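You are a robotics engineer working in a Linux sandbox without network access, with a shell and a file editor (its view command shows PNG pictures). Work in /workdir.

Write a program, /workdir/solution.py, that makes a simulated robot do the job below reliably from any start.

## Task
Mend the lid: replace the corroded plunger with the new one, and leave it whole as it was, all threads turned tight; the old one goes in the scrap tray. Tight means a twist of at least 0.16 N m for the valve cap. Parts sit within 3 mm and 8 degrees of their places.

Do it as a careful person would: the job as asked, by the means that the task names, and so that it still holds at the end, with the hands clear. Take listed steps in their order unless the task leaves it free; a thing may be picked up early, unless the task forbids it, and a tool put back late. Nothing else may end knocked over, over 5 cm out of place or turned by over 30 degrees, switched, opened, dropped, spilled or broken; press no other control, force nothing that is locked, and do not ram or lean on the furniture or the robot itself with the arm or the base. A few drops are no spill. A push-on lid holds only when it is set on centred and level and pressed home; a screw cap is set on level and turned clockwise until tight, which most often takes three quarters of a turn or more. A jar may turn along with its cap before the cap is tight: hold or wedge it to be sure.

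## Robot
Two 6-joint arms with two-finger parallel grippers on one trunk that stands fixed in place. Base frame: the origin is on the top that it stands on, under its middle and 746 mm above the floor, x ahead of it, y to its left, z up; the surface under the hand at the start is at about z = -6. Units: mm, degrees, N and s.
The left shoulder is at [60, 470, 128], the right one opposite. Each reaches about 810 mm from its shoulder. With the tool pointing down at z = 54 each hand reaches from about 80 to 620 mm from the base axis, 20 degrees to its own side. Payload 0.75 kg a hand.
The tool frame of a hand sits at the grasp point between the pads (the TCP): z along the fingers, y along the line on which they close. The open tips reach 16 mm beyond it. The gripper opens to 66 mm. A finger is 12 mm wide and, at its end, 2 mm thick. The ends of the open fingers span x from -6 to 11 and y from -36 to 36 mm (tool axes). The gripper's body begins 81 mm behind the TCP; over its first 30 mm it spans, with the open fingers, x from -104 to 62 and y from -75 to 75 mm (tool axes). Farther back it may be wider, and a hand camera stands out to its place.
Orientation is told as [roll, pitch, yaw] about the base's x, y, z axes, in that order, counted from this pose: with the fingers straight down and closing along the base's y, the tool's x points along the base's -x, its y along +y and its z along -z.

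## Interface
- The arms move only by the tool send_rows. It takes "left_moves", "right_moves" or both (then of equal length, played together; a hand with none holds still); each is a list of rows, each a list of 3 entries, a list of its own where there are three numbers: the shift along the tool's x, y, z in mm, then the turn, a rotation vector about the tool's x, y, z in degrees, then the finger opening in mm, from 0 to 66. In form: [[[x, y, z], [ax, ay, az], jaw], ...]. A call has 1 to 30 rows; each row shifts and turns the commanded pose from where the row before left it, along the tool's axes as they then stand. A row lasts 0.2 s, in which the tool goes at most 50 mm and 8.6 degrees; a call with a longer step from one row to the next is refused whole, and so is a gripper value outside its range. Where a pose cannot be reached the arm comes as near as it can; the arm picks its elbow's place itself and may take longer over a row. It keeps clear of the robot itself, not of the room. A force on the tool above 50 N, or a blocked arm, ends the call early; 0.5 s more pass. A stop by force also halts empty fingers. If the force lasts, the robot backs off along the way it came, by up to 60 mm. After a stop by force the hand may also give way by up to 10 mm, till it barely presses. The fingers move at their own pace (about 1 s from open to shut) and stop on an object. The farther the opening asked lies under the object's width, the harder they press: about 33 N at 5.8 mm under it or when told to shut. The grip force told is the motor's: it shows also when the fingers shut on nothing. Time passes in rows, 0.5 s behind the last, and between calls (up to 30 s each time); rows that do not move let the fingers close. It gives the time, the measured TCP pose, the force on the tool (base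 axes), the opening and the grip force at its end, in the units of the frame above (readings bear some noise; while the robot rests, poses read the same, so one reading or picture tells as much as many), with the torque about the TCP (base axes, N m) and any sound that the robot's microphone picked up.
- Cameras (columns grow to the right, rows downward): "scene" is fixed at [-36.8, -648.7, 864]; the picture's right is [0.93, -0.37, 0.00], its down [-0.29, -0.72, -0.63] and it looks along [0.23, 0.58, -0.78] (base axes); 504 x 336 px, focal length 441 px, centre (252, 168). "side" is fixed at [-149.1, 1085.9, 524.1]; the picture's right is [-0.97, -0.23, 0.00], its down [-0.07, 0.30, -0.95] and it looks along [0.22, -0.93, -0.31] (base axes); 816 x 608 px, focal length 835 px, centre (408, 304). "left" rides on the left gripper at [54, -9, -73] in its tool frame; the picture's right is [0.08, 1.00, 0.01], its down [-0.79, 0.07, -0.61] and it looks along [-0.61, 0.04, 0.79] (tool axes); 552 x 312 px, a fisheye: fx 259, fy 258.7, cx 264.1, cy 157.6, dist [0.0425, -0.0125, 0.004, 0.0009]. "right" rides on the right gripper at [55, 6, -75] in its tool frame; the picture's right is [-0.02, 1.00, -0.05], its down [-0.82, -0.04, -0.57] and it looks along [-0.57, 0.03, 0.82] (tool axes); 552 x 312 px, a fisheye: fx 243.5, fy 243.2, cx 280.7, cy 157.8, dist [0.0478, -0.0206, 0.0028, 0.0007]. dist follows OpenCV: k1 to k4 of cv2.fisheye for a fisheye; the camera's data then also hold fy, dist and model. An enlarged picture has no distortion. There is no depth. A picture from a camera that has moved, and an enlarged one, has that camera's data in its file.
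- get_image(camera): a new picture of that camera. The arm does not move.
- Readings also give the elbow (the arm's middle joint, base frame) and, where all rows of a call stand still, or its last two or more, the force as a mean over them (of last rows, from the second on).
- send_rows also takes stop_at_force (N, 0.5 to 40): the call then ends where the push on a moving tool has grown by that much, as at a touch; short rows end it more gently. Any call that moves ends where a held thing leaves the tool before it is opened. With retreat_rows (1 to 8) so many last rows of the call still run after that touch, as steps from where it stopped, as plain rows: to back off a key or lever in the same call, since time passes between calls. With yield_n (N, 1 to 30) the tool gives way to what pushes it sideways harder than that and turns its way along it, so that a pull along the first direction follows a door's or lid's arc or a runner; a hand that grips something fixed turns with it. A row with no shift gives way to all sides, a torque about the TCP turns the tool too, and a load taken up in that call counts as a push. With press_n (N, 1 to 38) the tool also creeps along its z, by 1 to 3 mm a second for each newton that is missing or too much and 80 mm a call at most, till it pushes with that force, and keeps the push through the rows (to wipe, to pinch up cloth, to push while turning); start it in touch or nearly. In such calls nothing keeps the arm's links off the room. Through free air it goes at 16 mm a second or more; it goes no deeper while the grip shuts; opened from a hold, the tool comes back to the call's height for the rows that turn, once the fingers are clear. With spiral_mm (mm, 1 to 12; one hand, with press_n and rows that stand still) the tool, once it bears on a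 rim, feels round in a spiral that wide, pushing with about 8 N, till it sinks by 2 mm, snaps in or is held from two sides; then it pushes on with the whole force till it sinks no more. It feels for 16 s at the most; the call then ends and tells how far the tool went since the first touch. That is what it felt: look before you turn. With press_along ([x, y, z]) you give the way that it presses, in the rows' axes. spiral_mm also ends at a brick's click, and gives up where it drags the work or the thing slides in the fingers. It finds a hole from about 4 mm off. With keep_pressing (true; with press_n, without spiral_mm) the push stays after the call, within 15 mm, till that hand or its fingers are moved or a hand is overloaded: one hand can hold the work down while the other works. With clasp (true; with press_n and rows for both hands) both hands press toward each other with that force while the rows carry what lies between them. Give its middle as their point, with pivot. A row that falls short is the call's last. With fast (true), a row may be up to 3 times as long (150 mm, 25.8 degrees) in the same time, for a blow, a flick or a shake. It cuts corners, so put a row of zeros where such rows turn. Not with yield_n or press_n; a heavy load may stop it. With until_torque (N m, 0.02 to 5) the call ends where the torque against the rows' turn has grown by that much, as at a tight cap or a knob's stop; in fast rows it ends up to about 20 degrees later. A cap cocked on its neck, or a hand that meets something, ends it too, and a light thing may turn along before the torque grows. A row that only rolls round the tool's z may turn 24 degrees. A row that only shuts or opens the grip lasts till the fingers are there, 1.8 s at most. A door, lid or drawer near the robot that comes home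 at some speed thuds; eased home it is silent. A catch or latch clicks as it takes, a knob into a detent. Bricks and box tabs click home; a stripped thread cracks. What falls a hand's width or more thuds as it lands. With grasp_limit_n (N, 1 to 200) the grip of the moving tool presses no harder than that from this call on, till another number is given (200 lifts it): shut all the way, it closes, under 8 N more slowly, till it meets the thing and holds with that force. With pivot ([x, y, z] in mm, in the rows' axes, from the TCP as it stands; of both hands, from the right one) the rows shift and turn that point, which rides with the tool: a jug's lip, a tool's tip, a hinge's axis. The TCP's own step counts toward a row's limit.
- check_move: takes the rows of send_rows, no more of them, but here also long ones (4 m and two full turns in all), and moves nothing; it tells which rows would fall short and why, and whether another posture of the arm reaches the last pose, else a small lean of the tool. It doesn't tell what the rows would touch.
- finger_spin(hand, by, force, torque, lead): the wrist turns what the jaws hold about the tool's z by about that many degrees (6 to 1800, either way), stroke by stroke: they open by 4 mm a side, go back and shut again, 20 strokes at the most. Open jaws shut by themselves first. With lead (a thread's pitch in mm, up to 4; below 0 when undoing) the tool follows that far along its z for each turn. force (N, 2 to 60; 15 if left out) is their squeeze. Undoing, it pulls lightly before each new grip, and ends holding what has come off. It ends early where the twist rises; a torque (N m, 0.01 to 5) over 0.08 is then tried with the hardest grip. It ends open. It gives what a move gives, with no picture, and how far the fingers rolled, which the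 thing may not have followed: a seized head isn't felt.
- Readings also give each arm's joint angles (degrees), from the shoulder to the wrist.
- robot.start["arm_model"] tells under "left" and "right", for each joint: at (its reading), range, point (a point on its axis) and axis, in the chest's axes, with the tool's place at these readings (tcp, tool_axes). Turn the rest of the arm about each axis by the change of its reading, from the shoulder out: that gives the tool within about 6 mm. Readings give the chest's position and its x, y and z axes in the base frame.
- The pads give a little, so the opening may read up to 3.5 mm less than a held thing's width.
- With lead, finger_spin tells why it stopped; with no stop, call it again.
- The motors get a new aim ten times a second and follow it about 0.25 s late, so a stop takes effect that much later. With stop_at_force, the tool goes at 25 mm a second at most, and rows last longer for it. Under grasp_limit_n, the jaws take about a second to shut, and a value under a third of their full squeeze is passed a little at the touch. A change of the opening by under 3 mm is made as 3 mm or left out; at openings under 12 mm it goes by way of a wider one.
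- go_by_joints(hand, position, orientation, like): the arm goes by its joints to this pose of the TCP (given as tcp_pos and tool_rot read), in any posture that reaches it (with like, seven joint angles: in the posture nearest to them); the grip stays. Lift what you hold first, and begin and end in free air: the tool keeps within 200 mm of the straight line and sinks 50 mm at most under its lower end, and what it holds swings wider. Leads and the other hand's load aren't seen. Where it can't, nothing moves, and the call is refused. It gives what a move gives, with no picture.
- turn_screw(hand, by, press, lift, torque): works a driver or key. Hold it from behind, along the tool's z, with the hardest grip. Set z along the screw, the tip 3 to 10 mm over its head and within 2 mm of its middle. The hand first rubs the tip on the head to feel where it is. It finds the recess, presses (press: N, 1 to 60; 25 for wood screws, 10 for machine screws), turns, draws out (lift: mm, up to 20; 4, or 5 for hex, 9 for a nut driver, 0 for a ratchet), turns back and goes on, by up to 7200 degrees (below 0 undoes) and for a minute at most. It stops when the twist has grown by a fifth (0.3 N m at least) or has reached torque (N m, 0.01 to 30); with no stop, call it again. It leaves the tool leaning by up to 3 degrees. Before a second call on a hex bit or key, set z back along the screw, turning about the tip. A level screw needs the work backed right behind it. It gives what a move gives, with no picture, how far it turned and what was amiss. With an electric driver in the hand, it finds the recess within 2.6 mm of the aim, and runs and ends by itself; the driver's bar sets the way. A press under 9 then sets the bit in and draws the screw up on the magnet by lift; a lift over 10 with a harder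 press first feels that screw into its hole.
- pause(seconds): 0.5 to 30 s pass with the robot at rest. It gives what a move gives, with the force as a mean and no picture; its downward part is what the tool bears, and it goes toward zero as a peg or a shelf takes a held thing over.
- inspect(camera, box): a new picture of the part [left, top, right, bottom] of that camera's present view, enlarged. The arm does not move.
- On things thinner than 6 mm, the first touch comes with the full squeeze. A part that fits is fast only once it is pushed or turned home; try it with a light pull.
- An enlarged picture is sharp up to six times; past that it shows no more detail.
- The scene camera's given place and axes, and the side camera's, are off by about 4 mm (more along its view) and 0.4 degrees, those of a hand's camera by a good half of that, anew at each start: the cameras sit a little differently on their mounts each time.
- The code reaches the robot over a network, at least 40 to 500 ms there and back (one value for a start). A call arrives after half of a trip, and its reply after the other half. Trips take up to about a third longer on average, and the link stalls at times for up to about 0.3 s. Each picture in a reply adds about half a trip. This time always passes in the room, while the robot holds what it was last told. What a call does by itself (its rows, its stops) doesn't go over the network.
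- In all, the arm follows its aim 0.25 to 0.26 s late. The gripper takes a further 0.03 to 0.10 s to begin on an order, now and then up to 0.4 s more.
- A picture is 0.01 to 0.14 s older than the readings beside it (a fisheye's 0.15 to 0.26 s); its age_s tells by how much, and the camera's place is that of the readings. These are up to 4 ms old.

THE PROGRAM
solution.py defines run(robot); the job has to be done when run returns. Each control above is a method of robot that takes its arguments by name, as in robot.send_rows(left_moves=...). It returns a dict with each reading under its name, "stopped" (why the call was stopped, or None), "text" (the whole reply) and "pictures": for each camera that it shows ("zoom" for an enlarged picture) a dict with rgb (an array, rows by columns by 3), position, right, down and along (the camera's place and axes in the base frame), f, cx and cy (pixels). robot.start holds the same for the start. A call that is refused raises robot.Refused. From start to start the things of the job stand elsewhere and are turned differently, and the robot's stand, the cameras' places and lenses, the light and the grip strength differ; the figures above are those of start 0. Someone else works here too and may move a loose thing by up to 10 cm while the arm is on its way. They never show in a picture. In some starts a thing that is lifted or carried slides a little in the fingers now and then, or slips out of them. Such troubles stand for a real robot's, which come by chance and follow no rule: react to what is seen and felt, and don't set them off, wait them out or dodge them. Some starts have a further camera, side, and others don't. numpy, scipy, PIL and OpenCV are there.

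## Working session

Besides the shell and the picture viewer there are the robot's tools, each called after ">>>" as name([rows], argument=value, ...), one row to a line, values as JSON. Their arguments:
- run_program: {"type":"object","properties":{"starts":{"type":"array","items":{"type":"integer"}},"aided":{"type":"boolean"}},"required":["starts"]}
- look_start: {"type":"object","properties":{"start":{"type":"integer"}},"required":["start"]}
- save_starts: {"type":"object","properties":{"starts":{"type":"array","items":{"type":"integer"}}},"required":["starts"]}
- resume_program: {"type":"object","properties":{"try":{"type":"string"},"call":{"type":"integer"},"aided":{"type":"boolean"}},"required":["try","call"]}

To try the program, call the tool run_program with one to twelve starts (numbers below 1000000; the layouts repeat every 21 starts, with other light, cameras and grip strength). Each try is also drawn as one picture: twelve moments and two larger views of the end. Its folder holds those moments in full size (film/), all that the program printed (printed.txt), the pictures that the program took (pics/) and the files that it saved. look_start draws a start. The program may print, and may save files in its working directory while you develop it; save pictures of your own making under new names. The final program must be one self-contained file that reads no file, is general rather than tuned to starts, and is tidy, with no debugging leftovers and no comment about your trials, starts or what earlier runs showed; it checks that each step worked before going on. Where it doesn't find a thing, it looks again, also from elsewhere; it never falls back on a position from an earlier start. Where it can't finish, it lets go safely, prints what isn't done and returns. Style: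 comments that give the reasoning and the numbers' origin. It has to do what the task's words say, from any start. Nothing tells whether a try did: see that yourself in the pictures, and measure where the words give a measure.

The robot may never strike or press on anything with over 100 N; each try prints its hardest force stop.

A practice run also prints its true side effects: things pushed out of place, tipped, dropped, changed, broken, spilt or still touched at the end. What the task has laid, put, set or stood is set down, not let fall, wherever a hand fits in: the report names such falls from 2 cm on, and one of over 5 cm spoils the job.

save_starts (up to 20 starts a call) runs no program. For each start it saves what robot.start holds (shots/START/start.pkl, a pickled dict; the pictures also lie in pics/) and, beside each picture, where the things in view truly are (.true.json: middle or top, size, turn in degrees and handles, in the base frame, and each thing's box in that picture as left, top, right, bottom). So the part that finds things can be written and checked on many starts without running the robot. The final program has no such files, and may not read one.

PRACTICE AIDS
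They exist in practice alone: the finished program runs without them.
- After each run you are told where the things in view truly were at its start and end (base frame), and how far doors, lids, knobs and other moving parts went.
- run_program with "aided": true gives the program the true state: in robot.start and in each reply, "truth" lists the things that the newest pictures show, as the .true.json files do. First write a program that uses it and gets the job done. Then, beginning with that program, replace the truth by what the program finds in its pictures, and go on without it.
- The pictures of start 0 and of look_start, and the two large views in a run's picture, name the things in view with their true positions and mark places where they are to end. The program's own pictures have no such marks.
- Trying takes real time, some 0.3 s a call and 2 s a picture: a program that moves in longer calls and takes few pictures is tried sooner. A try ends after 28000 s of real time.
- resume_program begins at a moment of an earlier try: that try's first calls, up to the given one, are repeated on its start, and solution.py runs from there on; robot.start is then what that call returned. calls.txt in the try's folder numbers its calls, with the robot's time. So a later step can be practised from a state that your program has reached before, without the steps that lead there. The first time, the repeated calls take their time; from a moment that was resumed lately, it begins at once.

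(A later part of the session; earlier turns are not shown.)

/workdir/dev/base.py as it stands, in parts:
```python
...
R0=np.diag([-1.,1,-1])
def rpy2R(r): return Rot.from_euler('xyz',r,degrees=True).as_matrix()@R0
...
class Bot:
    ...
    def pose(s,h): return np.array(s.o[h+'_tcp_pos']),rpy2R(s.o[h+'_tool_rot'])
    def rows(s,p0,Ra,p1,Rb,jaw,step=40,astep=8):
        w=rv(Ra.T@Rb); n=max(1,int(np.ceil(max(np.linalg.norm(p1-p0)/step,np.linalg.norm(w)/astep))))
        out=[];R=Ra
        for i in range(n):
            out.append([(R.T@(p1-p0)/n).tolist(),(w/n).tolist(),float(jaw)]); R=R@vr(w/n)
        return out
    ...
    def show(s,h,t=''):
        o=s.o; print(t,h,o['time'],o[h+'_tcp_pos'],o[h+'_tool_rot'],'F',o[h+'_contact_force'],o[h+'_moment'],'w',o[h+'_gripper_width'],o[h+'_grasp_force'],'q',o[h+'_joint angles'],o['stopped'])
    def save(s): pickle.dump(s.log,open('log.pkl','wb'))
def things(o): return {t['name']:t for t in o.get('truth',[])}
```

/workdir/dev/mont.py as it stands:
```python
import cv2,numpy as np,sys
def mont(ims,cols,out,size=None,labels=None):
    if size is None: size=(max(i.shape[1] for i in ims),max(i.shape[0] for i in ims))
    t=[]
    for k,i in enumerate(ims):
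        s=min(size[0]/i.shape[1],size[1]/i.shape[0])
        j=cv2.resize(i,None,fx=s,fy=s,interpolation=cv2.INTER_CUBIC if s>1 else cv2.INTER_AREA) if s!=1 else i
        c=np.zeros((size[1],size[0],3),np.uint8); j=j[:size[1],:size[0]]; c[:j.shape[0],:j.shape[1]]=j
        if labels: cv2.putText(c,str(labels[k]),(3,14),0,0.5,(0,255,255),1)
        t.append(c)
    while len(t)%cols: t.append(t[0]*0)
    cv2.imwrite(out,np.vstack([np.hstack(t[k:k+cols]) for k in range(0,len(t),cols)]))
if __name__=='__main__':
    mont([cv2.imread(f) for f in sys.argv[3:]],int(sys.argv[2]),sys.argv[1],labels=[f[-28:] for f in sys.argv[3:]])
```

>>> run_program(starts=[0], aided=true)

```text
start 0: the program ran to its end; ended at 43 s after 38 calls; force stops 0; side effects: none; picture: runs/004_start0/film.png
truly, at the start (base frame, mm): aluminium cooker lid middle [164.0, -56.0, 12.0], turned -86.0 degrees; vent weight middle [162.0, -23.0, 27.0], turned -86.0 degrees; new plunger middle [41.0, 125.0, 6.0], turned -52.0 degrees; valve cap middle [167.0, -90.0, 33.0], turned -86.0 degrees; scrap top [50.0, -191.0, -2.0], turned -105.0 degrees; lid leaflet middle [440.0, 33.0, 118.0], turned -95.0 degrees; lidless cooker pot middle [359.0, -479.0, 77.0], turned -134.0 degrees; scrap tray middle [50.0, -191.0, 5.0], turned -105.0 degrees
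truly, at the end (base frame, mm): aluminium cooker lid middle [164.0, -56.0, 12.0], turned -86.0 degrees; vent weight middle [162.0, -23.0, 27.0], turned -86.0 degrees; new plunger middle [41.0, 125.0, 6.0], turned -52.0 degrees; valve cap middle [167.0, -90.0, 33.0], turned -86.0 degrees; scrap top [50.0, -191.0, -2.0], turned -105.0 degrees; lidless cooker pot middle [359.0, -479.0, 77.0], turned -134.0 degrees; lid leaflet middle [440.0, 33.0, 118.0], turned -95.0 degrees; scrap tray middle [50.0, -191.0, 5.0], turned -105.0 degrees
-6.0, 161.0]}, {'name': 'lid leaflet', 'centre': [440.0, 33.0, 118.0], 'size': [393.0, 180.0, 248.0], 'yaw': -95.0, 'tilt': 0, 'foot_top_z': [-6.0, 242.0]}, {'name': 'scrap tray', 'centre': [50.0, -191.0, 5.0], 'size': [112.0, 97.0, 22.0], 'yaw': -105.0, 'tilt': 0, 'foot_top_z': [-6.0, 16.0]}], 'pictures': {}}
{'stopped': None, 'text': 'left hand would fall short: row 1 (row 1: the arm is stretched; short by 338.0 mm and 0.0 degrees; no clear posture reaches the last pose from here)', 'left hand would fall short': 'row 1 (row 1: the arm is stretched; short by 338.0 mm and 0.0 degrees; no clear posture reaches the last pose from here)', 'truth': [{'name': 'aluminium cooker lid', 'centre': [164.0, -56.0, 12.0], 'size': [141.0, 141.0, 38.0], 'yaw': -86.0, 'tilt': 0, 'foot_top_z': [-6.0, 31.0]}, {'name': 'vent weight', 'centre': [162.0, -23.0, 27.0], 'size': [21.0, 21.0, 20.0], 'yaw': -86.0, 'tilt': 0, 'foot_top_z': [17.0, 37.0]}, {'name': 'new plunger', 'centre': [41.0, 125.0, 6.0], 'size': [13.0, 13.0, 25.0], 'yaw': -52.0, 'tilt': 0, 'foot_top_z': [-6.0, 19.0]}, {'name': 'valve cap', 'centre': [167.0, -90.0, 33.0], 'size': [26.0, 26.0, 31.0], 'yaw': -86.0, 'tilt': 0, 'foot_top_z': [17.0, 48.0]}, {'name': 'scrap', 'top': [50.0, -191.0, -2.0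], 'size': [106.0, 90.0], 'yaw': -105.0}, {'name': 'lidless cooker pot', 'centre': [359.0, -479.0, 77.0], 'size': [207.0, 187.0, 167.0], 'yaw': -134.0, 'tilt': 0, 'foot_top_z': [-6.0, 161.0]}, {'name': 'lid leaflet', 'centre': [440.0, 33.0, 118.0], 'size': [393.0, 180.0, 248.0], 'yaw': -95.0, 'tilt': 0, 'foot_top_z': [-6.0, 242.0]}, {'name': 'scrap tray', 'centre': [50.0, -191.0, 5.0], 'size': [112.0, 97.0, 22.0], 'yaw': -105.0, 'tilt': 0, 'foot_top_z': [-6.0, 16.0]}], 'pictures': {}}
time: 42.6
left_tcp_pos: [198.9, 102.3, 199.8]
left_tool_rot: [-0.3, -0.1, 0.0]
left_contact_force: [-2.6, 7.5, -3.9]
left_mean force: [-2.3, 7.69, -4.08]
left_moment: [-0.09, -0.02, -0.09]
left_gripper_width: 65.9
left_grasp_force: 0.1
left_joint angles: [69.3, 6.5, 0.0, 87.3, 0.1, 86.0, 69.3]
left_elbow: [92.9, 383.1, 419.2]
right_tcp_pos: [352.1, -440.3, 332.8]
right_tool_rot: [-0.1, 0.9, 0.1]
right_contact_force: [1.7, 0.4, 1.8]
right_mean force: [1.55, -0.29, 2.04]
right_moment: [-0.02, 0.05, 0.03]
right_gripper_width: 65.9
right_grasp_force: 0.2
right_joint angles: [5.9, -8.6, 0.0, 79.4, 0.0, 110.3, 5.7]
right_elbow: [74.0, -469.0, 434.1]
chest position: [-0.1, -0.2, 128.0]
chest axes: [[1.0, 0.0, 0.0], [0.0, 1.0, 0.0], [0.0, 0.0, 1.0]]
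```

```bash
cd /workdir; ls runs/003_start0 runs/003_start0/pics; cat runs/003_start0/printed.txt
```

```text
ls: cannot access 'runs/003_start0': No such file or directory
ls: cannot access 'runs/003_start0/pics': No such file or directory
cat: runs/003_start0/printed.txt: No such file or directory
```

```bash
cd /workdir; ls runs/004_start0 runs/004_start0/pics; cut -c1-200 runs/004_start0/printed.txt | grep -v ^right_
```

```text
runs/004_start0:
calls.txt
film
film.png
log.pkl
pics
printed.txt
solution.py

runs/004_start0/pics:
000_left.json
000_left.png
000_right.json
000_right.png
000_scene.json
000_scene.png
000_side.json
000_side.png
 left 0.0 [287.4, 3.4, 202.3] [1.3, 0.7, -0.4] F [-0.4, -0.2, 0.8] [-0.04, -0.02, 0.0] w 65.9 0.1 q [64.0, 38.8, 0.0, 36.3, 0.1, 106.4, 63.6] None
time: 1.0
left_tcp_pos: [286.9, 4.2, 202.0]
left_tool_rot: [1.5, 0.8, -0.4]
left_contact_force: [-5.7, 10.0, -5.1]
left_mean force: [-5.19, 9.98, -5.16]
left_moment: [-0.11, -0.07, 0.0]
left_gripper_width: 65.9
left_grasp_force: 0.1
left_joint angles: [64.0, 38.8, 0.0, 36.3, 0.1, 106.6, 63.6]
left_elbow: [163.0, 259.0, 324.9]
left joints allow a turn about the tool's z of: [230.0, -110.0]
chest position: [-0.1, -0.2, 128.0]
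chest axes: [[1.0, 0.0, 0.0], [0.0, 1.0, 0.0], [0.0, 0.0, 1.0]]
dict_keys(['stopped', 'text', 'time', 'left_tcp_pos', 'left_tool_rot', 'left_contact_force', 'left_mean force', 'left_moment', 'left_gripper_width', 'left_grasp_force', 'left_joint angles', 'left_elbo
200,100,200 left 2.7 [202.7, 98.4, 197.3] [0.0, 0.0, 0.1] F [4.4, -9.1, 2.4] [0.06, 0.03, -0.11] w 65.9 0.0 q [69.0, 7.6, 0.0, 86.3, 0.1, 86.1, 69.0] None
time: 2.7
left_tcp_pos: [202.7, 98.4, 197.3]
left_tool_rot: [0.0, 0.0, 0.1]
left_contact_force: [4.4, -9.1, 2.4]
left_moment: [0.06, 0.03, -0.11]
left_gripper_width: 65.9
left_grasp_force: 0.0
left_joint angles: [69.0, 7.6, 0.0, 86.3, 0.1, 86.1, 69.0]
left_elbow: [95.1, 378.0, 418.0]
left joints allow a turn about the tool's z of: [240.0, -100.0]
chest position: [-0.1, -0.2, 128.0]
chest axes: [[1.0, 0.0, 0.0], [0.0, 1.0, 0.0], [0.0, 0.0, 1.0]]
zero left 3.8 [202.5, 99.3, 196.7] [0.0, 0.0, 0.2] F [4.5, -7.9, 1.6] [-0.03, 0.05, -0.09] w 65.9 0.0 q [69.0, 7.5, 0.0, 86.6, 0.1, 85.9, 69.1] None
zero left 5.0 [202.5, 99.3, 196.7] [0.0, 0.0, 0.2] F [4.2, -8.7, 0.7] [-0.01, 0.07, -0.09] w 65.9 0.0 q [69.0, 7.5, 0.0, 86.6, 0.1, 85.9, 69.1] None
zero left 6.1 [202.5, 99.3, 196.7] [0.0, 0.0, 0.2] F [4.7, -8.0, 1.4] [0.0, 0.04, -0.07] w 65.9 0.1 q [69.0, 7.5, 0.0, 86.6, 0.1, 85.9, 69.1] None
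[1.5, 0, 0] left 7.3 [202.0, 99.2, 197.4] [-0.1, 0.0, 0.3] F [4.1, -8.2, 2.3] [-0.08, 0.08, -0.08] w 65.9 0.1 q [69.0, 7.4, 0.0, 86.6, 0.1, 86.0, 69.3] None
[1.5, 0, 0] left 8.4 [200.1, 99.1, 198.1] [-0.2, 0.0, 0.3] F [5.0, -9.4, 2.3] [-0.07, 0.04, -0.09] w 65.9 0.0 q [69.3, 7.2, 0.0, 86.7, 0.1, 86.0, 69.5] None
[1.5, 0, 0] left 9.6 [198.7, 99.0, 198.7] [-0.2, -0.1, 0.3] F [5.1, -9.4, 1.8] [-0.12, 0.0, -0.08] w 65.9 0.0 q [69.5, 7.1, 0.0, 86.7, 0.1, 86.0, 69.7] None
[1.5, 0, 0] left 10.7 [196.9, 98.8, 198.4] [-0.1, 0.0, 0.2] F [4.2, -10.5, 2.1] [-0.03, 0.05, -0.05] w 65.9 0.0 q [69.7, 7.0, 0.0, 86.9, 0.1, 86.0, 69.9] None
[1.5, 0, 0] left 11.8 [195.9, 99.0, 198.2] [-0.1, 0.0, 0.2] F [4.8, -9.1, 2.7] [0.08, 0.09, -0.08] w 65.9 0.1 q [69.9, 7.0, 0.0, 87.0, 0.1, 86.0, 70.0] None
[-1.5, 0, 0] left 13.0 [195.6, 99.1, 198.1] [0.0, 0.0, 0.2] F [3.0, -5.2, -0.4] [-0.1, 0.05, -0.04] w 65.9 0.0 q [69.9, 7.0, 0.0, 87.0, 0.1, 86.0, 70.1] None
[-1.5, 0, 0] left 14.2 [195.5, 99.1, 198.1] [0.0, 0.0, 0.2] F [2.0, -5.6, 0.1] [-0.07, 0.01, 0.01] w 65.9 0.1 q [69.9, 7.0, 0.0, 87.0, 0.1, 86.0, 70.1] None
[-1.5, 0, 0] left 15.3 [195.5, 99.1, 198.1] [0.0, 0.0, 0.2] F [1.0, -3.6, -0.7] [-0.16, 0.03, 0.09] w 65.9 0.1 q [69.9, 7.0, 0.0, 87.0, 0.1, 86.0, 70.1] None
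[-1.5, 0, 0] left 16.4 [195.5, 99.2, 198.1] [0.0, 0.0, 0.0] F [-1.4, -1.1, -3.3] [-0.13, 0.0, 0.09] w 65.9 0.0 q [69.9, 7.0, 0.0, 87.0, 0.1, 86.0, 69.9] None
[-1.5, 0, 0] left 17.6 [196.0, 99.6, 197.8] [0.0, 0.0, 0.0] F [-1.8, 1.8, -3.1] [-0.13, 0.0, 0.12] w 65.9 0.0 q [69.8, 7.0, 0.0, 87.0, 0.1, 86.1, 69.8] None
[0, 1.5, 0] left 18.7 [196.8, 99.9, 197.8] [0.0, 0.0, 0.0] F [0.7, -5.0, -0.4] [-0.03, 0.04, 0.13] w 65.9 0.1 q [69.7, 7.0, 0.0, 87.0, 0.1, 86.1, 69.7] None
[0, 1.5, 0] left 19.8 [197.3, 100.2, 198.3] [0.0, 0.0, 0.0] F [2.8, -9.9, 2.7] [0.06, 0.08, 0.08] w 65.9 0.0 q [69.6, 6.9, 0.0, 87.0, 0.1, 86.1, 69.6] None
[0, 1.5, 0] left 21.0 [198.4, 101.5, 198.2] [0.0, 0.0, 0.1] F [2.9, -10.5, 3.9] [0.1, 0.1, 0.11] w 65.9 0.0 q [69.4, 6.7, 0.0, 87.3, 0.1, 86.0, 69.4] None
[0, 1.5, 0] left 22.1 [197.8, 102.9, 197.7] [0.0, 0.0, 0.1] F [2.4, -10.0, 2.7] [0.09, 0.1, 0.11] w 65.9 0.1 q [69.4, 6.4, 0.0, 87.8, 0.1, 85.8, 69.4] None
[0, 1.5, 0] left 23.3 [197.9, 104.4, 198.5] [-0.1, 0.0, 0.1] F [2.5, -10.4, 2.7] [0.04, 0.04, 0.09] w 65.9 0.1 q [69.3, 6.1, 0.0, 88.0, 0.1, 85.8, 69.3] None
[0, -1.5, 0] left 24.4 [197.9, 104.4, 198.5] [-0.1, 0.0, 0.0] F [1.4, -7.0, 1.6] [0.04, 0.1, 0.07] w 65.9 0.0 q [69.3, 6.1, 0.0, 88.0, 0.1, 85.8, 69.3] None
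[0, -1.5, 0] left 25.6 [198.0, 104.4, 198.5] [-0.1, 0.0, 0.0] F [1.0, -4.3, 0.4] [-0.04, 0.05, 0.13] w 65.9 0.1 q [69.3, 6.1, 0.0, 88.0, 0.1, 85.8, 69.3] None
[0, -1.5, 0] left 26.7 [198.0, 104.4, 198.5] [-0.1, 0.0, 0.0] F [-2.1, 5.0, -3.0] [-0.11, 0.0, 0.04] w 65.9 0.0 q [69.3, 6.1, 0.0, 88.0, 0.1, 85.8, 69.3] None
[0, -1.5, 0] left 27.8 [198.0, 104.3, 198.9] [-0.1, 0.0, 0.0] F [-2.7, 7.2, -4.1] [-0.11, 0.03, 0.0] w 65.9 0.0 q [69.3, 6.1, 0.0, 87.9, 0.1, 85.8, 69.3] None
[0, -1.5, 0] left 29.0 [198.6, 102.3, 200.9] [-0.3, -0.1, 0.0] F [-3.4, 9.0, -3.8] [-0.1, 0.03, -0.03] w 65.9 0.0 q [69.3, 6.3, 0.0, 87.3, 0.1, 86.0, 69.3] None
[0, 0, 1.5] left 30.1 [198.8, 101.8, 201.0] [-0.5, -0.2, 0.0] F [-2.0, 5.3, -1.2] [0.09, 0.13, -0.02] w 65.9 0.1 q [69.3, 6.3, 0.0, 87.3, 0.1, 85.9, 69.3] None
[0, 0, 1.5] left 31.2 [199.1, 101.3, 201.0] [-0.7, -0.2, 0.0] F [-0.6, 2.7, 0.4] [0.06, 0.08, -0.05] w 65.9 0.0 q [69.3, 6.3, 0.0, 87.3, 0.1, 85.7, 69.3] None
[0, 0, 1.5] left 32.4 [199.5, 100.2, 201.0] [-1.0, -0.4, 0.0] F [0.2, -0.4, 3.0] [0.09, 0.08, -0.02] w 65.9 0.0 q [69.3, 6.3, 0.0, 87.3, 0.1, 85.3, 69.3] None
[0, 0, 1.5] left 33.5 [199.8, 100.1, 200.3] [-1.1, -0.4, 0.0] F [0.9, -0.1, 3.6] [0.11, 0.09, 0.01] w 65.9 0.0 q [69.3, 6.3, 0.0, 87.4, 0.1, 85.1, 69.3] None
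[0, 0, 1.5] left 34.7 [199.8, 99.7, 198.5] [-1.0, -0.4, 0.0] F [2.0, -1.0, 3.5] [0.1, 0.09, -0.08] w 65.9 0.0 q [69.3, 6.4, 0.0, 87.7, 0.1, 84.8, 69.3] None
[0, 0, -1.5] left 35.8 [199.5, 100.6, 198.2] [-0.8, -0.3, 0.0] F [-1.3, 4.2, -0.7] [-0.1, 0.01, -0.07] w 65.9 0.0 q [69.3, 6.4, 0.0, 87.7, 0.1, 85.0, 69.3] None
[0, 0, -1.5] left 37.0 [199.2, 101.3, 197.9] [-0.5, -0.2, 0.0] F [-3.3, 4.7, -3.1] [-0.13, 0.03, -0.06] w 65.9 0.1 q [69.3, 6.5, 0.0, 87.7, 0.1, 85.3, 69.3] None
[0, 0, -1.5] left 38.1 [199.0, 101.9, 198.0] [-0.3, -0.1, 0.0] F [-2.9, 8.9, -4.9] [-0.12, 0.0, -0.05] w 65.9 0.0 q [69.3, 6.5, 0.0, 87.7, 0.1, 85.5, 69.3] None
[0, 0, -1.5] left 39.2 [198.8, 102.4, 198.0] [-0.2, -0.1, 0.0] F [-1.8, 7.7, -3.8] [-0.13, 0.03, 0.01] w 65.9 0.0 q [69.3, 6.5, 0.0, 87.7, 0.1, 85.7, 69.3] None
[0, 0, -1.5] left 40.4 [198.9, 102.3, 199.8] [-0.3, -0.1, 0.0] F [-2.2, 6.5, -4.6] [-0.13, -0.02, -0.07] w 65.9 0.1 q [69.3, 6.5, 0.0, 87.3, 0.1, 86.0, 69.3] None
{'stopped': None, 'text': 'every row is in reach', 'every row is in reach': '', 'truth': [{'name': 'aluminium cooker lid', 'centre': [164.0, -56.0, 12.0], 'size': [141.0, 141.0, 38.0], 'yaw': -86.0, '
{'stopped': None, 'text': 'left hand would fall short: row 1 (row 1: the arm is stretched; short by 338.0 mm and 0.0 degrees; no clear posture reaches the last pose from here)', 'left hand would fall 
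time: 42.6
left_tcp_pos: [198.9, 102.3, 199.8]
left_tool_rot: [-0.3, -0.1, 0.0]
left_contact_force: [-2.6, 7.5, -3.9]
left_mean force: [-2.3, 7.69, -4.08]
left_moment: [-0.09, -0.02, -0.09]
left_gripper_width: 65.9
left_grasp_force: 0.1
left_joint angles: [69.3, 6.5, 0.0, 87.3, 0.1, 86.0, 69.3]
left_elbow: [92.9, 383.1, 419.2]
chest position: [-0.1, -0.2, 128.0]
chest axes: [[1.0, 0.0, 0.0], [0.0, 1.0, 0.0], [0.0, 0.0, 1.0]]
```

```bash
cd /workdir; cat >> dev/base.py <<'E'
def project(p,X):
    d=np.atleast_2d(X)-p['position']; x,y,z=d@p['right'],d@p['down'],d@p['along']
    if p.get('model')=='fisheye':
        r=np.hypot(x,y)+1e-9; t=np.arctan2(r,z); k=p['dist']; td=t*(1+k[0]*t**2+k[1]*t**4+k[2]*t**6+k[3]*t**8)
        return np.stack([p['cx']+p['f']*td*x/r,p['cy']+p['fy']*td*y/r],-1)
    return np.stack([p['cx']+p['f']*x/z,p['cy']+p.get('fy',p['f'])*y/z],-1)
class Bot2(Bot):
    def __init__(s,r):
        super().__init__(r); s.cmd={h:s.pose(h) for h in('left','right')}; s.o=dict(s.o)
    def call(s,n,**k):
        o=getattr(s.r,n)(**k)
        s.o.update(o); s.log.append((n,k,dict(s.o),dict(s.cmd)))
        return o
    def go(s,h,p,R,step=40,**k):
        p=np.array(p,float); rows=s.rows(*s.cmd[h],p,R,s.jaw[h],step); s.cmd[h]=(p,R)
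        for i in range(0,len(rows),30): o=s.call('send_rows',**{h+'_moves':rows[i:i+30]},**k)
        return o
    def zoom(s,cam,X,r):
        p=s.r.start['pictures'][cam]; u,v=project(p,X)[0]; k=p['f']/((X-p['position'])@p['along'])*r; H,W=p['rgb'].shape[:2]
        return s.call('inspect',camera=cam,box=[int(max(0,u-k)),int(max(0,v-k*H/W)),int(min(W,u+k)),int(min(H,v+k*H/W))])
E
cat > dev/e2.py <<'E'
def run(robot):
    b=Bot2(robot); T=things(robot.start)
    cap=np.array(T['valve cap']['centre']); cap[2]=T['valve cap']['foot_top_z'][1]
    try:
        for h,sg in(('left',1),('right',-1)):
            p,R=b.pose(h); b.go(h,[200,p[1],max(p[2],230)],R0); b.go(h,[230,sg*300,230],R0); b.show(h)
        for h,sg in(('right',-1),('left',1)):
            for d,rpy in (((0,0,130),(0,0,0)),((0,0,130),(0,30,0)),((0,0,80),(0,15,0)),((0,0,60),(0,0,0)),((0,0,30),(0,0,0)),((0,0,40),(0,0,-sg*60)),((0,0,40),(0,0,-sg*120)),((0,0,40),(0,0,sg*45)),((0,0,130),(0,0,0))):
                o=b.go(h,cap+d,rpy2R(rpy)); b.show(h,str((d,rpy)))
                o=b.call('get_image',camera=h)
                if d[2]==30:
                    u,v=project(o['pictures'][h],cap)[0]
                    o=b.call('inspect',camera=h,box=[int(u-90),max(0,int(v-50)),int(u+90),max(0,int(v-50))+100]); print({k:v for k,v in o['pictures']['zoom'].items() if k!='rgb'})
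                    b.zoom('scene',cap+[0,0,20],100); b.zoom('side',cap+[0,0,20],100)
            b.go(h,[230,sg*300,230],R0)
    finally: b.save()
E
cat dev/base.py dev/e2.py > solution.py
```

```text
(no output)
```

>>> run_program(starts=[0], aided=true)

```text
start 0: the program ran to its end; ended at 70 s after 48 calls; force stops 0; side effects: none; picture: runs/005_start0/film.png
truly, at the start (base frame, mm): aluminium cooker lid middle [164.0, -56.0, 12.0], turned -86.0 degrees; vent weight middle [162.0, -23.0, 27.0], turned -86.0 degrees; new plunger middle [41.0, 125.0, 6.0], turned -52.0 degrees; valve cap middle [167.0, -90.0, 33.0], turned -86.0 degrees; scrap top [50.0, -191.0, -2.0], turned -105.0 degrees; lid leaflet middle [440.0, 33.0, 118.0], turned -95.0 degrees; lidless cooker pot middle [359.0, -479.0, 77.0], turned -134.0 degrees; scrap tray middle [50.0, -191.0, 5.0], turned -105.0 degrees
truly, at the end (base frame, mm): aluminium cooker lid middle [164.0, -56.0, 12.0], turned -86.0 degrees; vent weight middle [162.0, -23.0, 27.0], turned -86.0 degrees; new plunger middle [41.0, 125.0, 6.0], turned -52.0 degrees; valve cap middle [167.0, -90.0, 33.0], turned -86.0 degrees; scrap top [50.0, -191.0, -2.0], turned -105.0 degrees; lidless cooker pot middle [359.0, -479.0, 77.0], turned -134.0 degrees; scrap tray middle [50.0, -191.0, 5.0], turned -105.0 degrees; lid leaflet middle [440.0, 33.0, 118.0], turned -95.0 degrees
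, 0, 60)) right 23.0 [170.1, -95.5, 78.4] [-1.1, 1.3, 59.3] F [-1.1, -2.8, -3.7] [0.06, -0.01, -0.11] w 65.9 0.0 q [74.0, 12.9, 0.0, 102.6, -0.8, 66.1, 15.0] None
((0, 0, 40), (0, 0, 120)) right 26.2 [170.9, -94.0, 79.6] [0.2, 1.6, 119.0] F [0.7, 0.8, -2.0] [-0.07, 0.06, -0.15] w 65.9 0.0 q [74.1, 12.9, 0.0, 102.3, -1.1, 66.1, -44.5] None
((0, 0, 40), (0, 0, -45)) right 32.2 [169.6, -93.4, 79.4] [-0.7, -1.3, -44.9] F [-0.3, -1.1, -0.5] [0.05, 0.04, 0.15] w 65.9 0.0 q [74.2, 12.9, 0.0, 102.3, -0.8, 66.0, 119.4] None
((0, 0, 130), (0, 0, 0)) right 35.1 [170.1, -94.2, 164.6] [-2.0, -0.3, -1.0] F [0.7, 0.3, -4.2] [0.07, -0.07, -0.13] w 65.9 0.1 q [74.1, 8.4, 0.0, 91.6, -0.8, 81.8, 75.1] None
((0, 0, 130), (0, 0, 0)) left 41.0 [173.4, -68.1, 181.5] [0.0, -0.4, 0.0] F [-1.0, 10.0, -2.1] [-0.12, 0.07, -0.13] w 65.9 0.0 q [78.2, 51.8, 0.0, 15.9, -0.3, 112.3, 78.0] None
((0, 0, 130), (0, 30, 0)) left 42.8 [168.3, -67.3, 181.2] [0.1, 3.0, -0.4] F [-0.5, 5.9, 0.3] [-0.09, -0.07, -0.04] w 65.9 0.0 q [77.5, 52.7, 0.0, 14.0, 3.2, 114.0, 78.4] None
((0, 0, 80), (0, 15, 0)) left 44.8 [193.3, -67.0, 126.0] [1.0, -10.8, -0.5] F [4.7, -21.2, 1.3] [0.1, 0.12, -0.08] w 65.9 0.0 q [79.9, 43.4, 0.0, 43.4, -10.8, 92.2, 79.0] None
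((0, 0, 60), (0, 0, 0)) left 46.8 [201.9, -67.9, 106.5] [1.0, -25.9, -0.5] F [2.8, -19.5, 0.3] [0.08, 0.1, -0.05] w 65.9 0.0 q [84.2, 41.8, 0.0, 53.1, -26.0, 83.8, 86.5] None
((0, 0, 30), (0, 0, 0)) left 48.7 [212.5, -69.2, 92.2] [-0.4, -26.4, -0.1] F [0.9, -4.2, 2.6] [0.12, 0.09, -0.01] w 65.9 0.2 q [83.2, 41.7, 0.0, 56.2, -26.5, 79.5, 87.3] None
{'position': array([131.8, -75.9, 133.8]), 'right': array([-0.06,  1.  , -0.05]), 'down': array([0.43, 0.08, 0.9 ]), 'along': array([ 0.9 ,  0.03, -0.44]), 'f': 661.0, 'cx': 394.7, 'cy': 598.0, 'age_s': 0.217}
((0, 0, 40), (0, 0, -60)) left 53.8 [212.6, -64.7, 92.5] [23.5, -12.5, -61.9] F [-0.1, 4.2, -2.4] [-0.15, 0.0, 0.03] w 65.9 0.0 q [83.2, 41.7, 0.0, 56.2, -26.7, 80.7, 28.0] None
((0, 0, 40), (0, 0, -120)) left 57.0 [213.0, -63.9, 92.5] [23.0, 13.7, -116.9] F [-0.4, 5.8, -3.1] [-0.15, -0.07, 0.05] w 65.9 0.1 q [83.3, 41.7, 0.0, 56.1, -26.8, 81.0, -32.5] None
((0, 0, 40), (0, 0, 45)) left 62.9 [212.5, -65.5, 94.0] [-18.8, -18.9, 48.1] F [0.7, 0.6, -0.7] [0.09, 0.04, -0.09] w 65.9 0.0 q [83.3, 41.7, 0.0, 55.9, -26.6, 80.9, 132.0] None
((0, 0, 130), (0, 0, 0)) left 65.6 [171.0, -66.0, 166.4] [1.4, -26.6, -0.1] F [1.5, 1.6, -4.5] [-0.12, 0.14, 0.02] w 65.9 0.1 q [87.7, 41.3, 0.0, 42.8, -26.8, 95.5, 85.1] None
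```

```bash
cd /workdir; R=$(ls -d runs/*|tail -1); echo $R; cut -c1-300 $R/printed.txt; python3 dev/mont.py dev/a.png 3 $(ls $R/pics/*.png | grep -v 000_ | head -12 | grep -v zoom);  python3 dev/mont.py dev/b.png 3 $(ls $R/pics/*zoom.png)
```

```text
runs/005_start0
 left 3.9 [230.9, 299.8, 231.7] [-0.7, -0.4, 0.0] F [2.8, -4.6, 3.3] [-0.03, -0.14, 0.08] w 65.9 0.0 q [44.7, -22.8, 0.0, 112.1, 0.3, 89.9, 44.6] None
 right 7.6 [230.2, -302.2, 231.8] [-0.2, -0.6, 0.0] F [2.1, 0.0, 3.1] [-0.02, 0.09, 0.07] w 65.9 0.0 q [45.0, -22.9, 0.0, 112.1, -0.5, 90.6, 45.0] None
((0, 0, 130), (0, 0, 0)) right 9.7 [170.0, -95.0, 173.1] [-1.3, -0.5, 0.0] F [-0.8, -7.0, -3.3] [-0.01, 0.05, 0.13] w 65.9 0.2 q [74.1, 7.5, 0.0, 91.2, -0.8, 82.5, 74.1] None
((0, 0, 130), (0, 30, 0)) right 12.1 [167.4, -92.1, 172.8] [-1.2, 28.8, -0.9] F [-5.0, -7.4, -2.2] [0.0, -0.11, -0.15] w 65.9 0.0 q [61.8, 15.3, 0.0, 85.1, 24.9, 94.5, 61.1] None
((0, 0, 80), (0, 15, 0)) right 14.1 [169.9, -90.8, 120.5] [-1.6, 15.3, -0.2] F [4.8, 8.4, -0.8] [0.0, 0.05, 0.09] w 65.9 0.0 q [67.1, 14.3, 0.0, 93.4, 13.7, 80.1, 63.8] None
((0, 0, 60), (0, 0, 0)) right 16.1 [170.2, -90.6, 100.1] [-1.4, 0.2, -0.1] F [3.1, 9.1, 0.1] [-0.01, 0.07, 0.07] w 65.9 0.0 q [73.9, 12.0, 0.0, 99.4, -0.2, 70.0, 74.0] None
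((0, 0, 30), (0, 0, 0)) right 17.8 [172.2, -91.4, 78.6] [-0.5, -0.9, -0.2] F [1.3, -0.8, 2.4] [-0.03, 0.06, 0.09] w 65.9 0.0 q [74.0, 12.9, 0.0, 102.6, -1.1, 64.8, 74.6] None
{'position': array([115.6, -85.4, 151.7]), 'right': array([0.02, 1.  , 0.04]), 'down': array([ 0.81, -0.04,  0.58]), 'along': array([ 0.58,  0.02, -0.81]), 'f': 683.8, 'cx': 328.0, 'cy': 400.4, 'age_s': 0.227}
((0, 0, 40), (0, 0, 60)) right 23.0 [170.1, -95.5, 78.4] [-1.1, 1.3, 59.3] F [-1.1, -2.8, -3.7] [0.06, -0.01, -0.11] w 65.9 0.0 q [74.0, 12.9, 0.0, 102.6, -0.8, 66.1, 15.0] None
((0, 0, 40), (0, 0, 120)) right 26.2 [170.9, -94.0, 79.6] [0.2, 1.6, 119.0] F [0.7, 0.8, -2.0] [-0.07, 0.06, -0.15] w 65.9 0.0 q [74.1, 12.9, 0.0, 102.3, -1.1, 66.1, -44.5] None
((0, 0, 40), (0, 0, -45)) right 32.2 [169.6, -93.4, 79.4] [-0.7, -1.3, -44.9] F [-0.3, -1.1, -0.5] [0.05, 0.04, 0.15] w 65.9 0.0 q [74.2, 12.9, 0.0, 102.3, -0.8, 66.0, 119.4] None
((0, 0, 130), (0, 0, 0)) right 35.1 [170.1, -94.2, 164.6] [-2.0, -0.3, -1.0] F [0.7, 0.3, -4.2] [0.07, -0.07, -0.13] w 65.9 0.1 q [74.1, 8.4, 0.0, 91.6, -0.8, 81.8, 75.1] None
((0, 0, 130), (0, 0, 0)) left 41.0 [173.4, -68.1, 181.5] [0.0, -0.4, 0.0] F [-1.0, 10.0, -2.1] [-0.12, 0.07, -0.13] w 65.9 0.0 q [78.2, 51.8, 0.0, 15.9, -0.3, 112.3, 78.0] None
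((0, 0, 130), (0, 30, 0)) left 42.8 [168.3, -67.3, 181.2] [0.1, 3.0, -0.4] F [-0.5, 5.9, 0.3] [-0.09, -0.07, -0.04] w 65.9 0.0 q [77.5, 52.7, 0.0, 14.0, 3.2, 114.0, 78.4] None
((0, 0, 80), (0, 15, 0)) left 44.8 [193.3, -67.0, 126.0] [1.0, -10.8, -0.5] F [4.7, -21.2, 1.3] [0.1, 0.12, -0.08] w 65.9 0.0 q [79.9, 43.4, 0.0, 43.4, -10.8, 92.2, 79.0] None
((0, 0, 60), (0, 0, 0)) left 46.8 [201.9, -67.9, 106.5] [1.0, -25.9, -0.5] F [2.8, -19.5, 0.3] [0.08, 0.1, -0.05] w 65.9 0.0 q [84.2, 41.8, 0.0, 53.1, -26.0, 83.8, 86.5] None
((0, 0, 30), (0, 0, 0)) left 48.7 [212.5, -69.2, 92.2] [-0.4, -26.4, -0.1] F [0.9, -4.2, 2.6] [0.12, 0.09, -0.01] w 65.9 0.2 q [83.2, 41.7, 0.0, 56.2, -26.5, 79.5, 87.3] None
{'position': array([131.8, -75.9, 133.8]), 'right': array([-0.06,  1.  , -0.05]), 'down': array([0.43, 0.08, 0.9 ]), 'along': array([ 0.9 ,  0.03, -0.44]), 'f': 661.0, 'cx': 394.7, 'cy': 598.0, 'age_s': 0.217}
((0, 0, 40), (0, 0, -60)) left 53.8 [212.6, -64.7, 92.5] [23.5, -12.5, -61.9] F [-0.1, 4.2, -2.4] [-0.15, 0.0, 0.03] w 65.9 0.0 q [83.2, 41.7, 0.0, 56.2, -26.7, 80.7, 28.0] None
((0, 0, 40), (0, 0, -120)) left 57.0 [213.0, -63.9, 92.5] [23.0, 13.7, -116.9] F [-0.4, 5.8, -3.1] [-0.15, -0.07, 0.05] w 65.9 0.1 q [83.3, 41.7, 0.0, 56.1, -26.8, 81.0, -32.5] None
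((0, 0, 40), (0, 0, 45)) left 62.9 [212.5, -65.5, 94.0] [-18.8, -18.9, 48.1] F [0.7, 0.6, -0.7] [0.09, 0.04, -0.09] w 65.9 0.0 q [83.3, 41.7, 0.0, 55.9, -26.6, 80.9, 132.0] None
((0, 0, 130), (0, 0, 0)) left 65.6 [171.0, -66.0, 166.4] [1.4, -26.6, -0.1] F [1.5, 1.6, -4.5] [-0.12, 0.14, 0.02] w 65.9 0.1 q [87.7, 41.3, 0.0, 42.8, -26.8, 95.5, 85.1] None
```

View /workdir/dev/a.png

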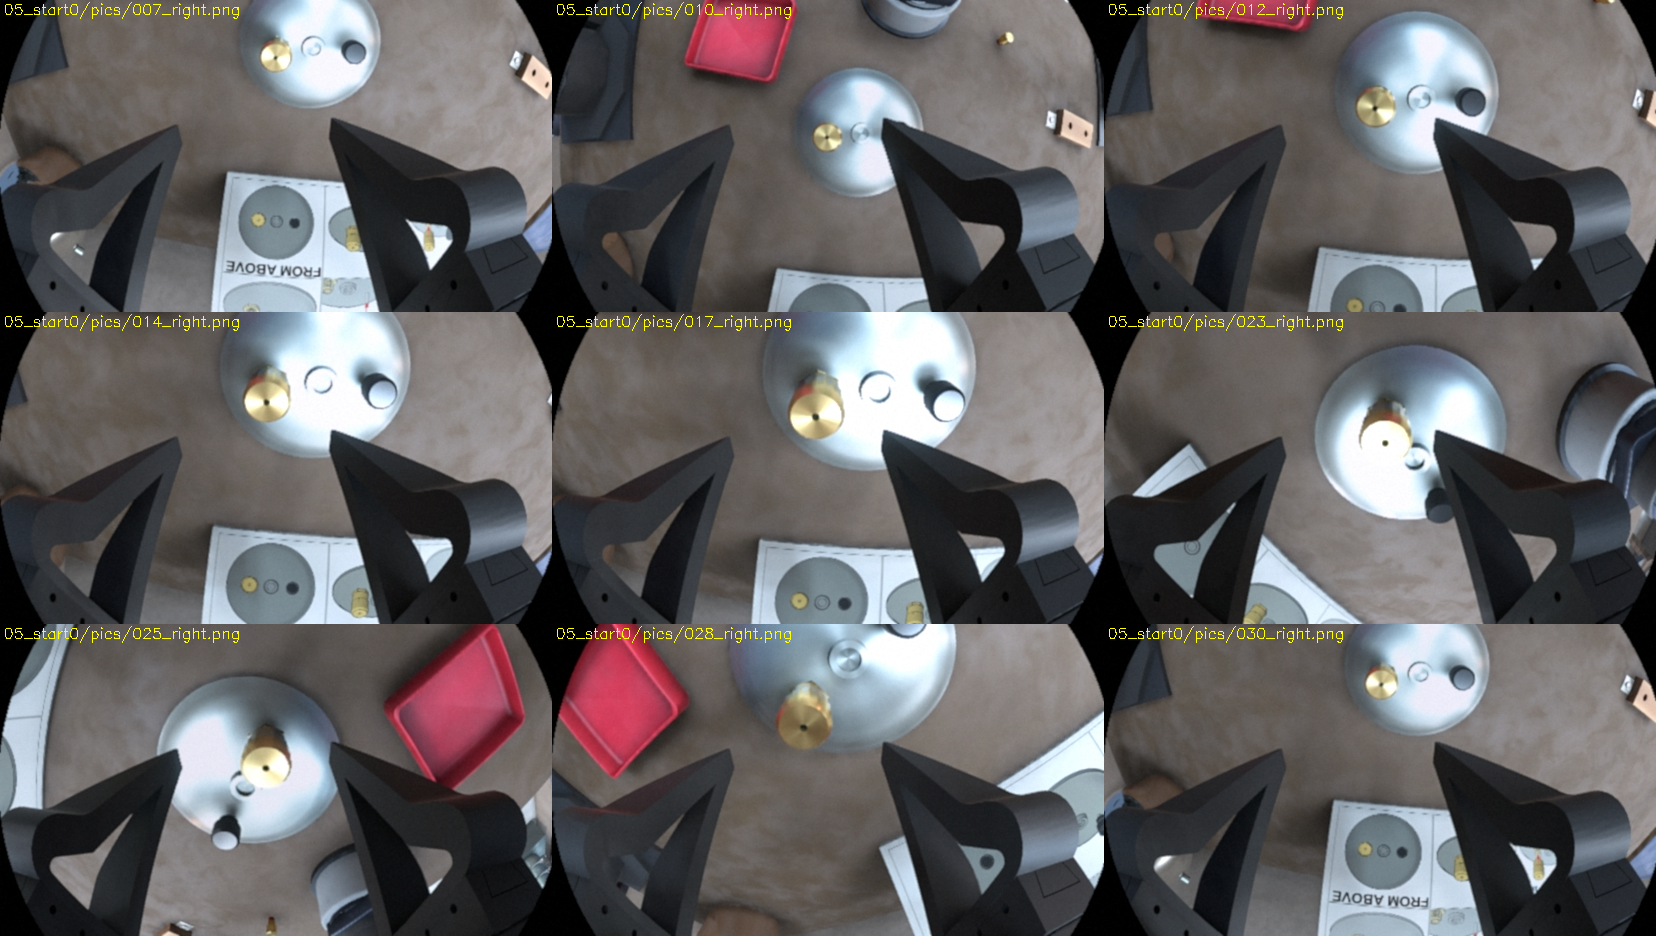

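View /workdir/dev/b.png

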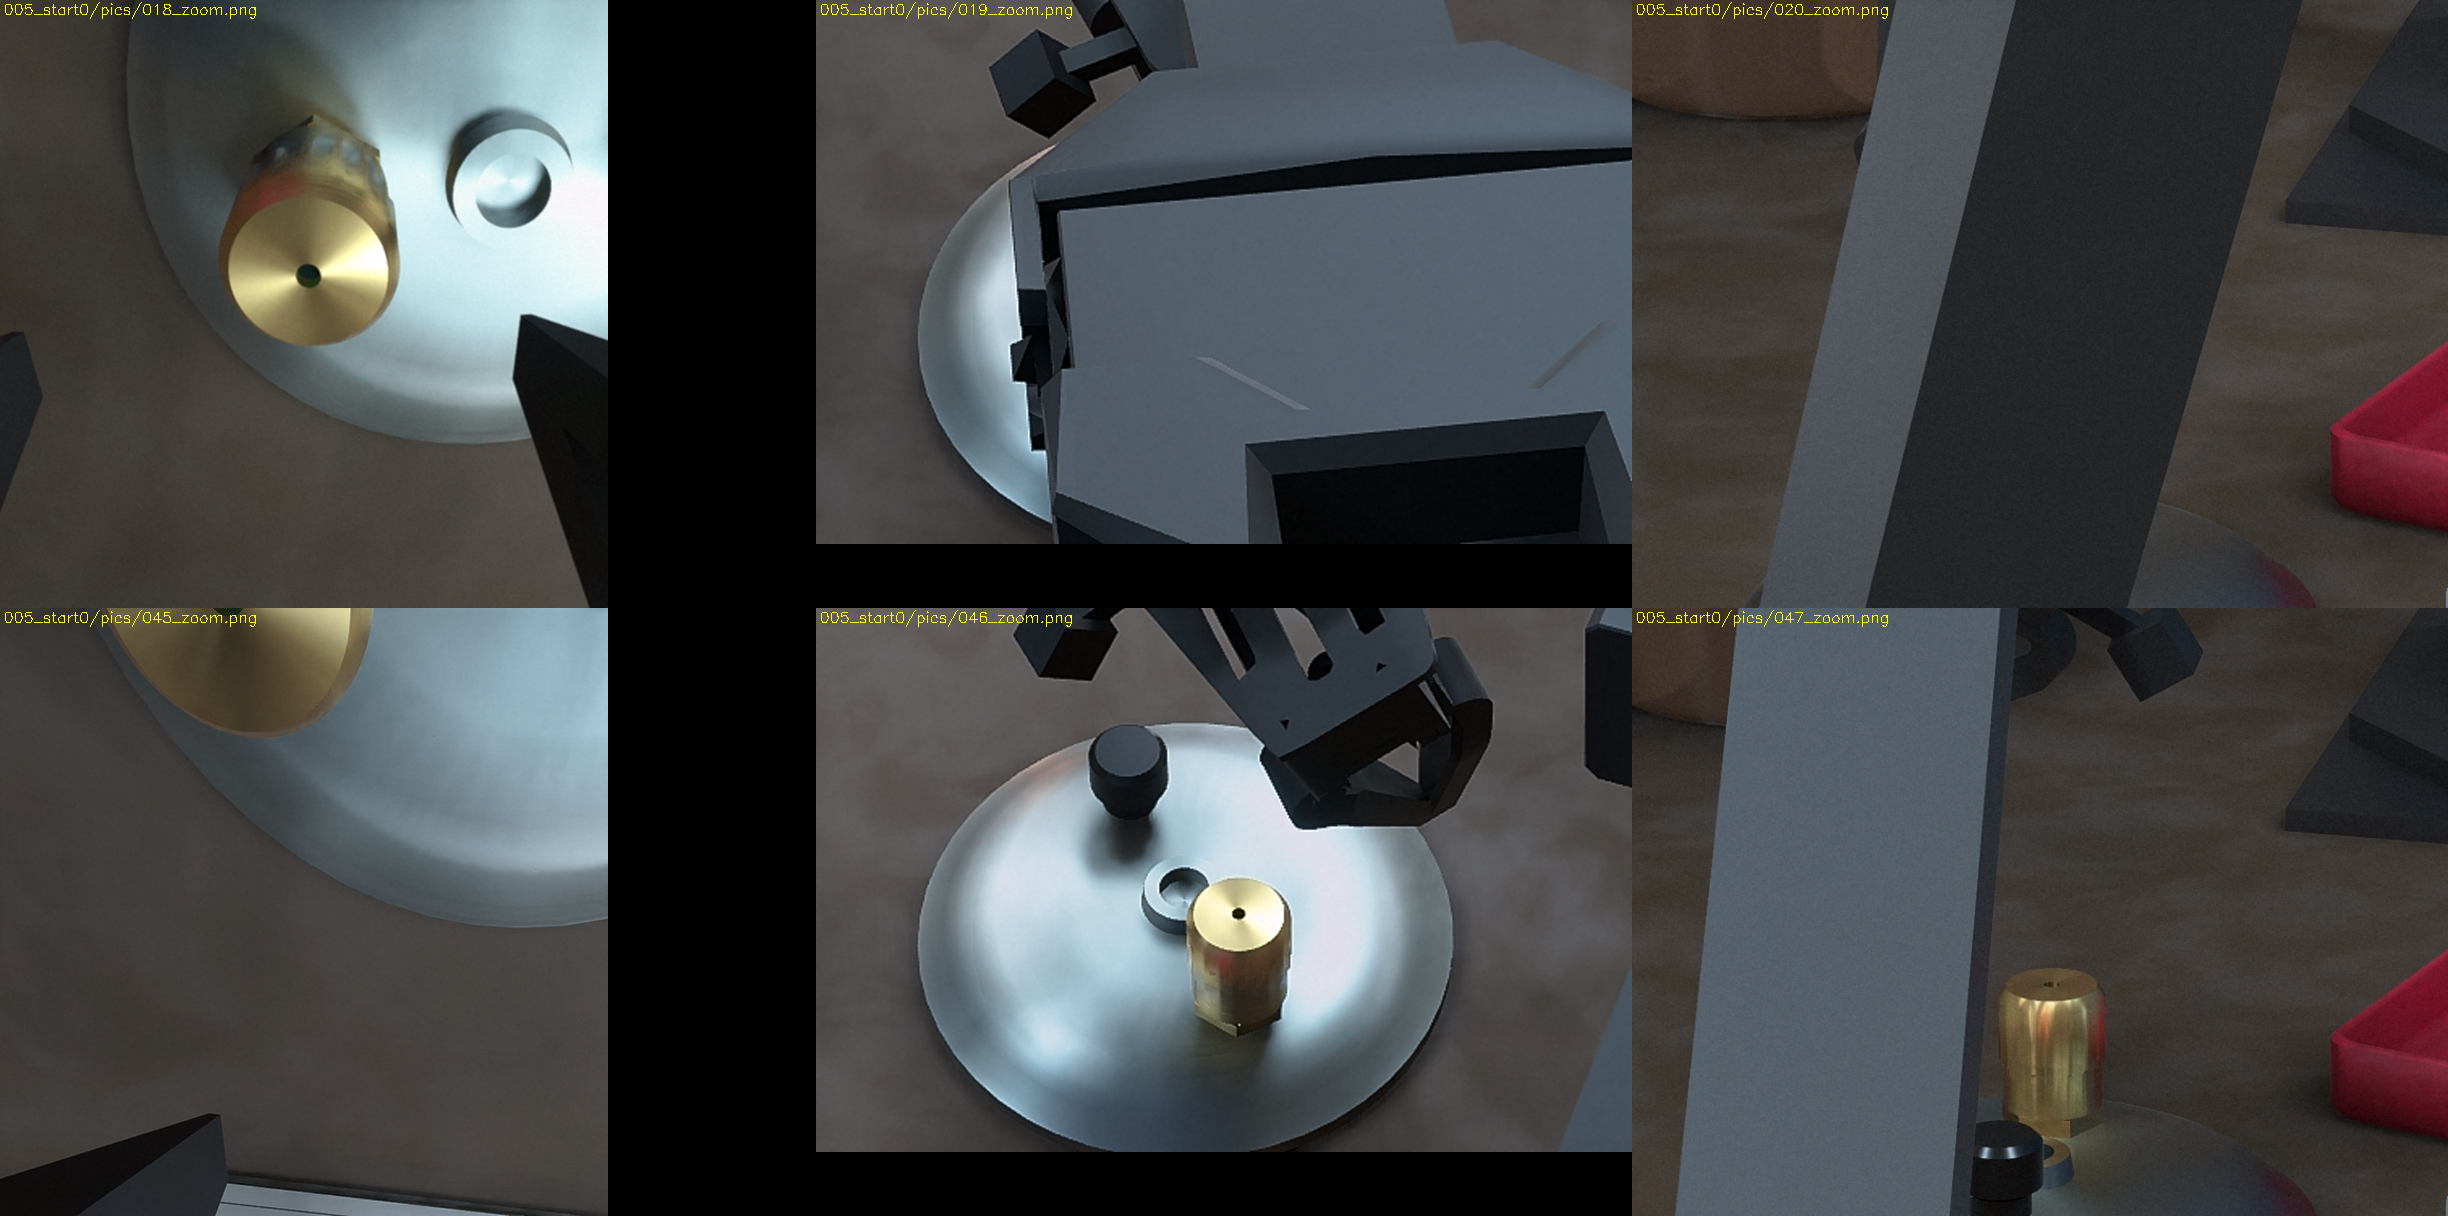

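```bash
cd /workdir; cat > dev/meas.py <<'E'
import json,cv2,numpy as np,sys
sys.path.insert(0,'dev')
from base import *
from mont import mont
def load(f):
    p=json.load(open(f[:-4]+'.json')); p={k:np.array(v) if isinstance(v,list) else v for k,v in p.items()}; p['rgb']=cv2.imread(f)[:,:,::-1].copy(); return p
def vert(p,c,s,w,z0,z1,k=12):
    # resample on the vertical plane through c facing the camera, in nominal mm
    d=c-p['position']; d[2]=0; d/=np.linalg.norm(d); r=np.array([d[1],-d[0],0])
    a,z=np.meshgrid(np.arange(-w,w,1/k),np.arange(z1,z0,-1/k))
    X=c+s*(a[...,None]*r+z[...,None]*np.array([0,0,1]))
    uv=project(p,X.reshape(-1,3)).reshape(a.shape+(2,)).astype(np.float32)
    im=cv2.remap(p['rgb'][:,:,::-1],uv[...,0],uv[...,1],cv2.INTER_CUBIC)
    im=cv2.convertScaleAbs(im,alpha=1.7)
    return im
if __name__=='__main__':
    a=vert(load('runs/002_start0/pics/005_zoom.png'),np.array([167,-90,-6.]),.94,30,-10,70)
    b=vert(load('runs/002_start12/pics/005_zoom.png'),np.array([128,-188,-3.]),.98,30,-10,70)
    c=vert(load('runs/002_start12/pics/006_zoom.png'),np.array([108,214,-1.]),.98,20,-20,60)
    cv2.imwrite('dev/a.png',np.hstack([a,b,c]))
E
python3 dev/meas.py
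```

```text
(no output)
```

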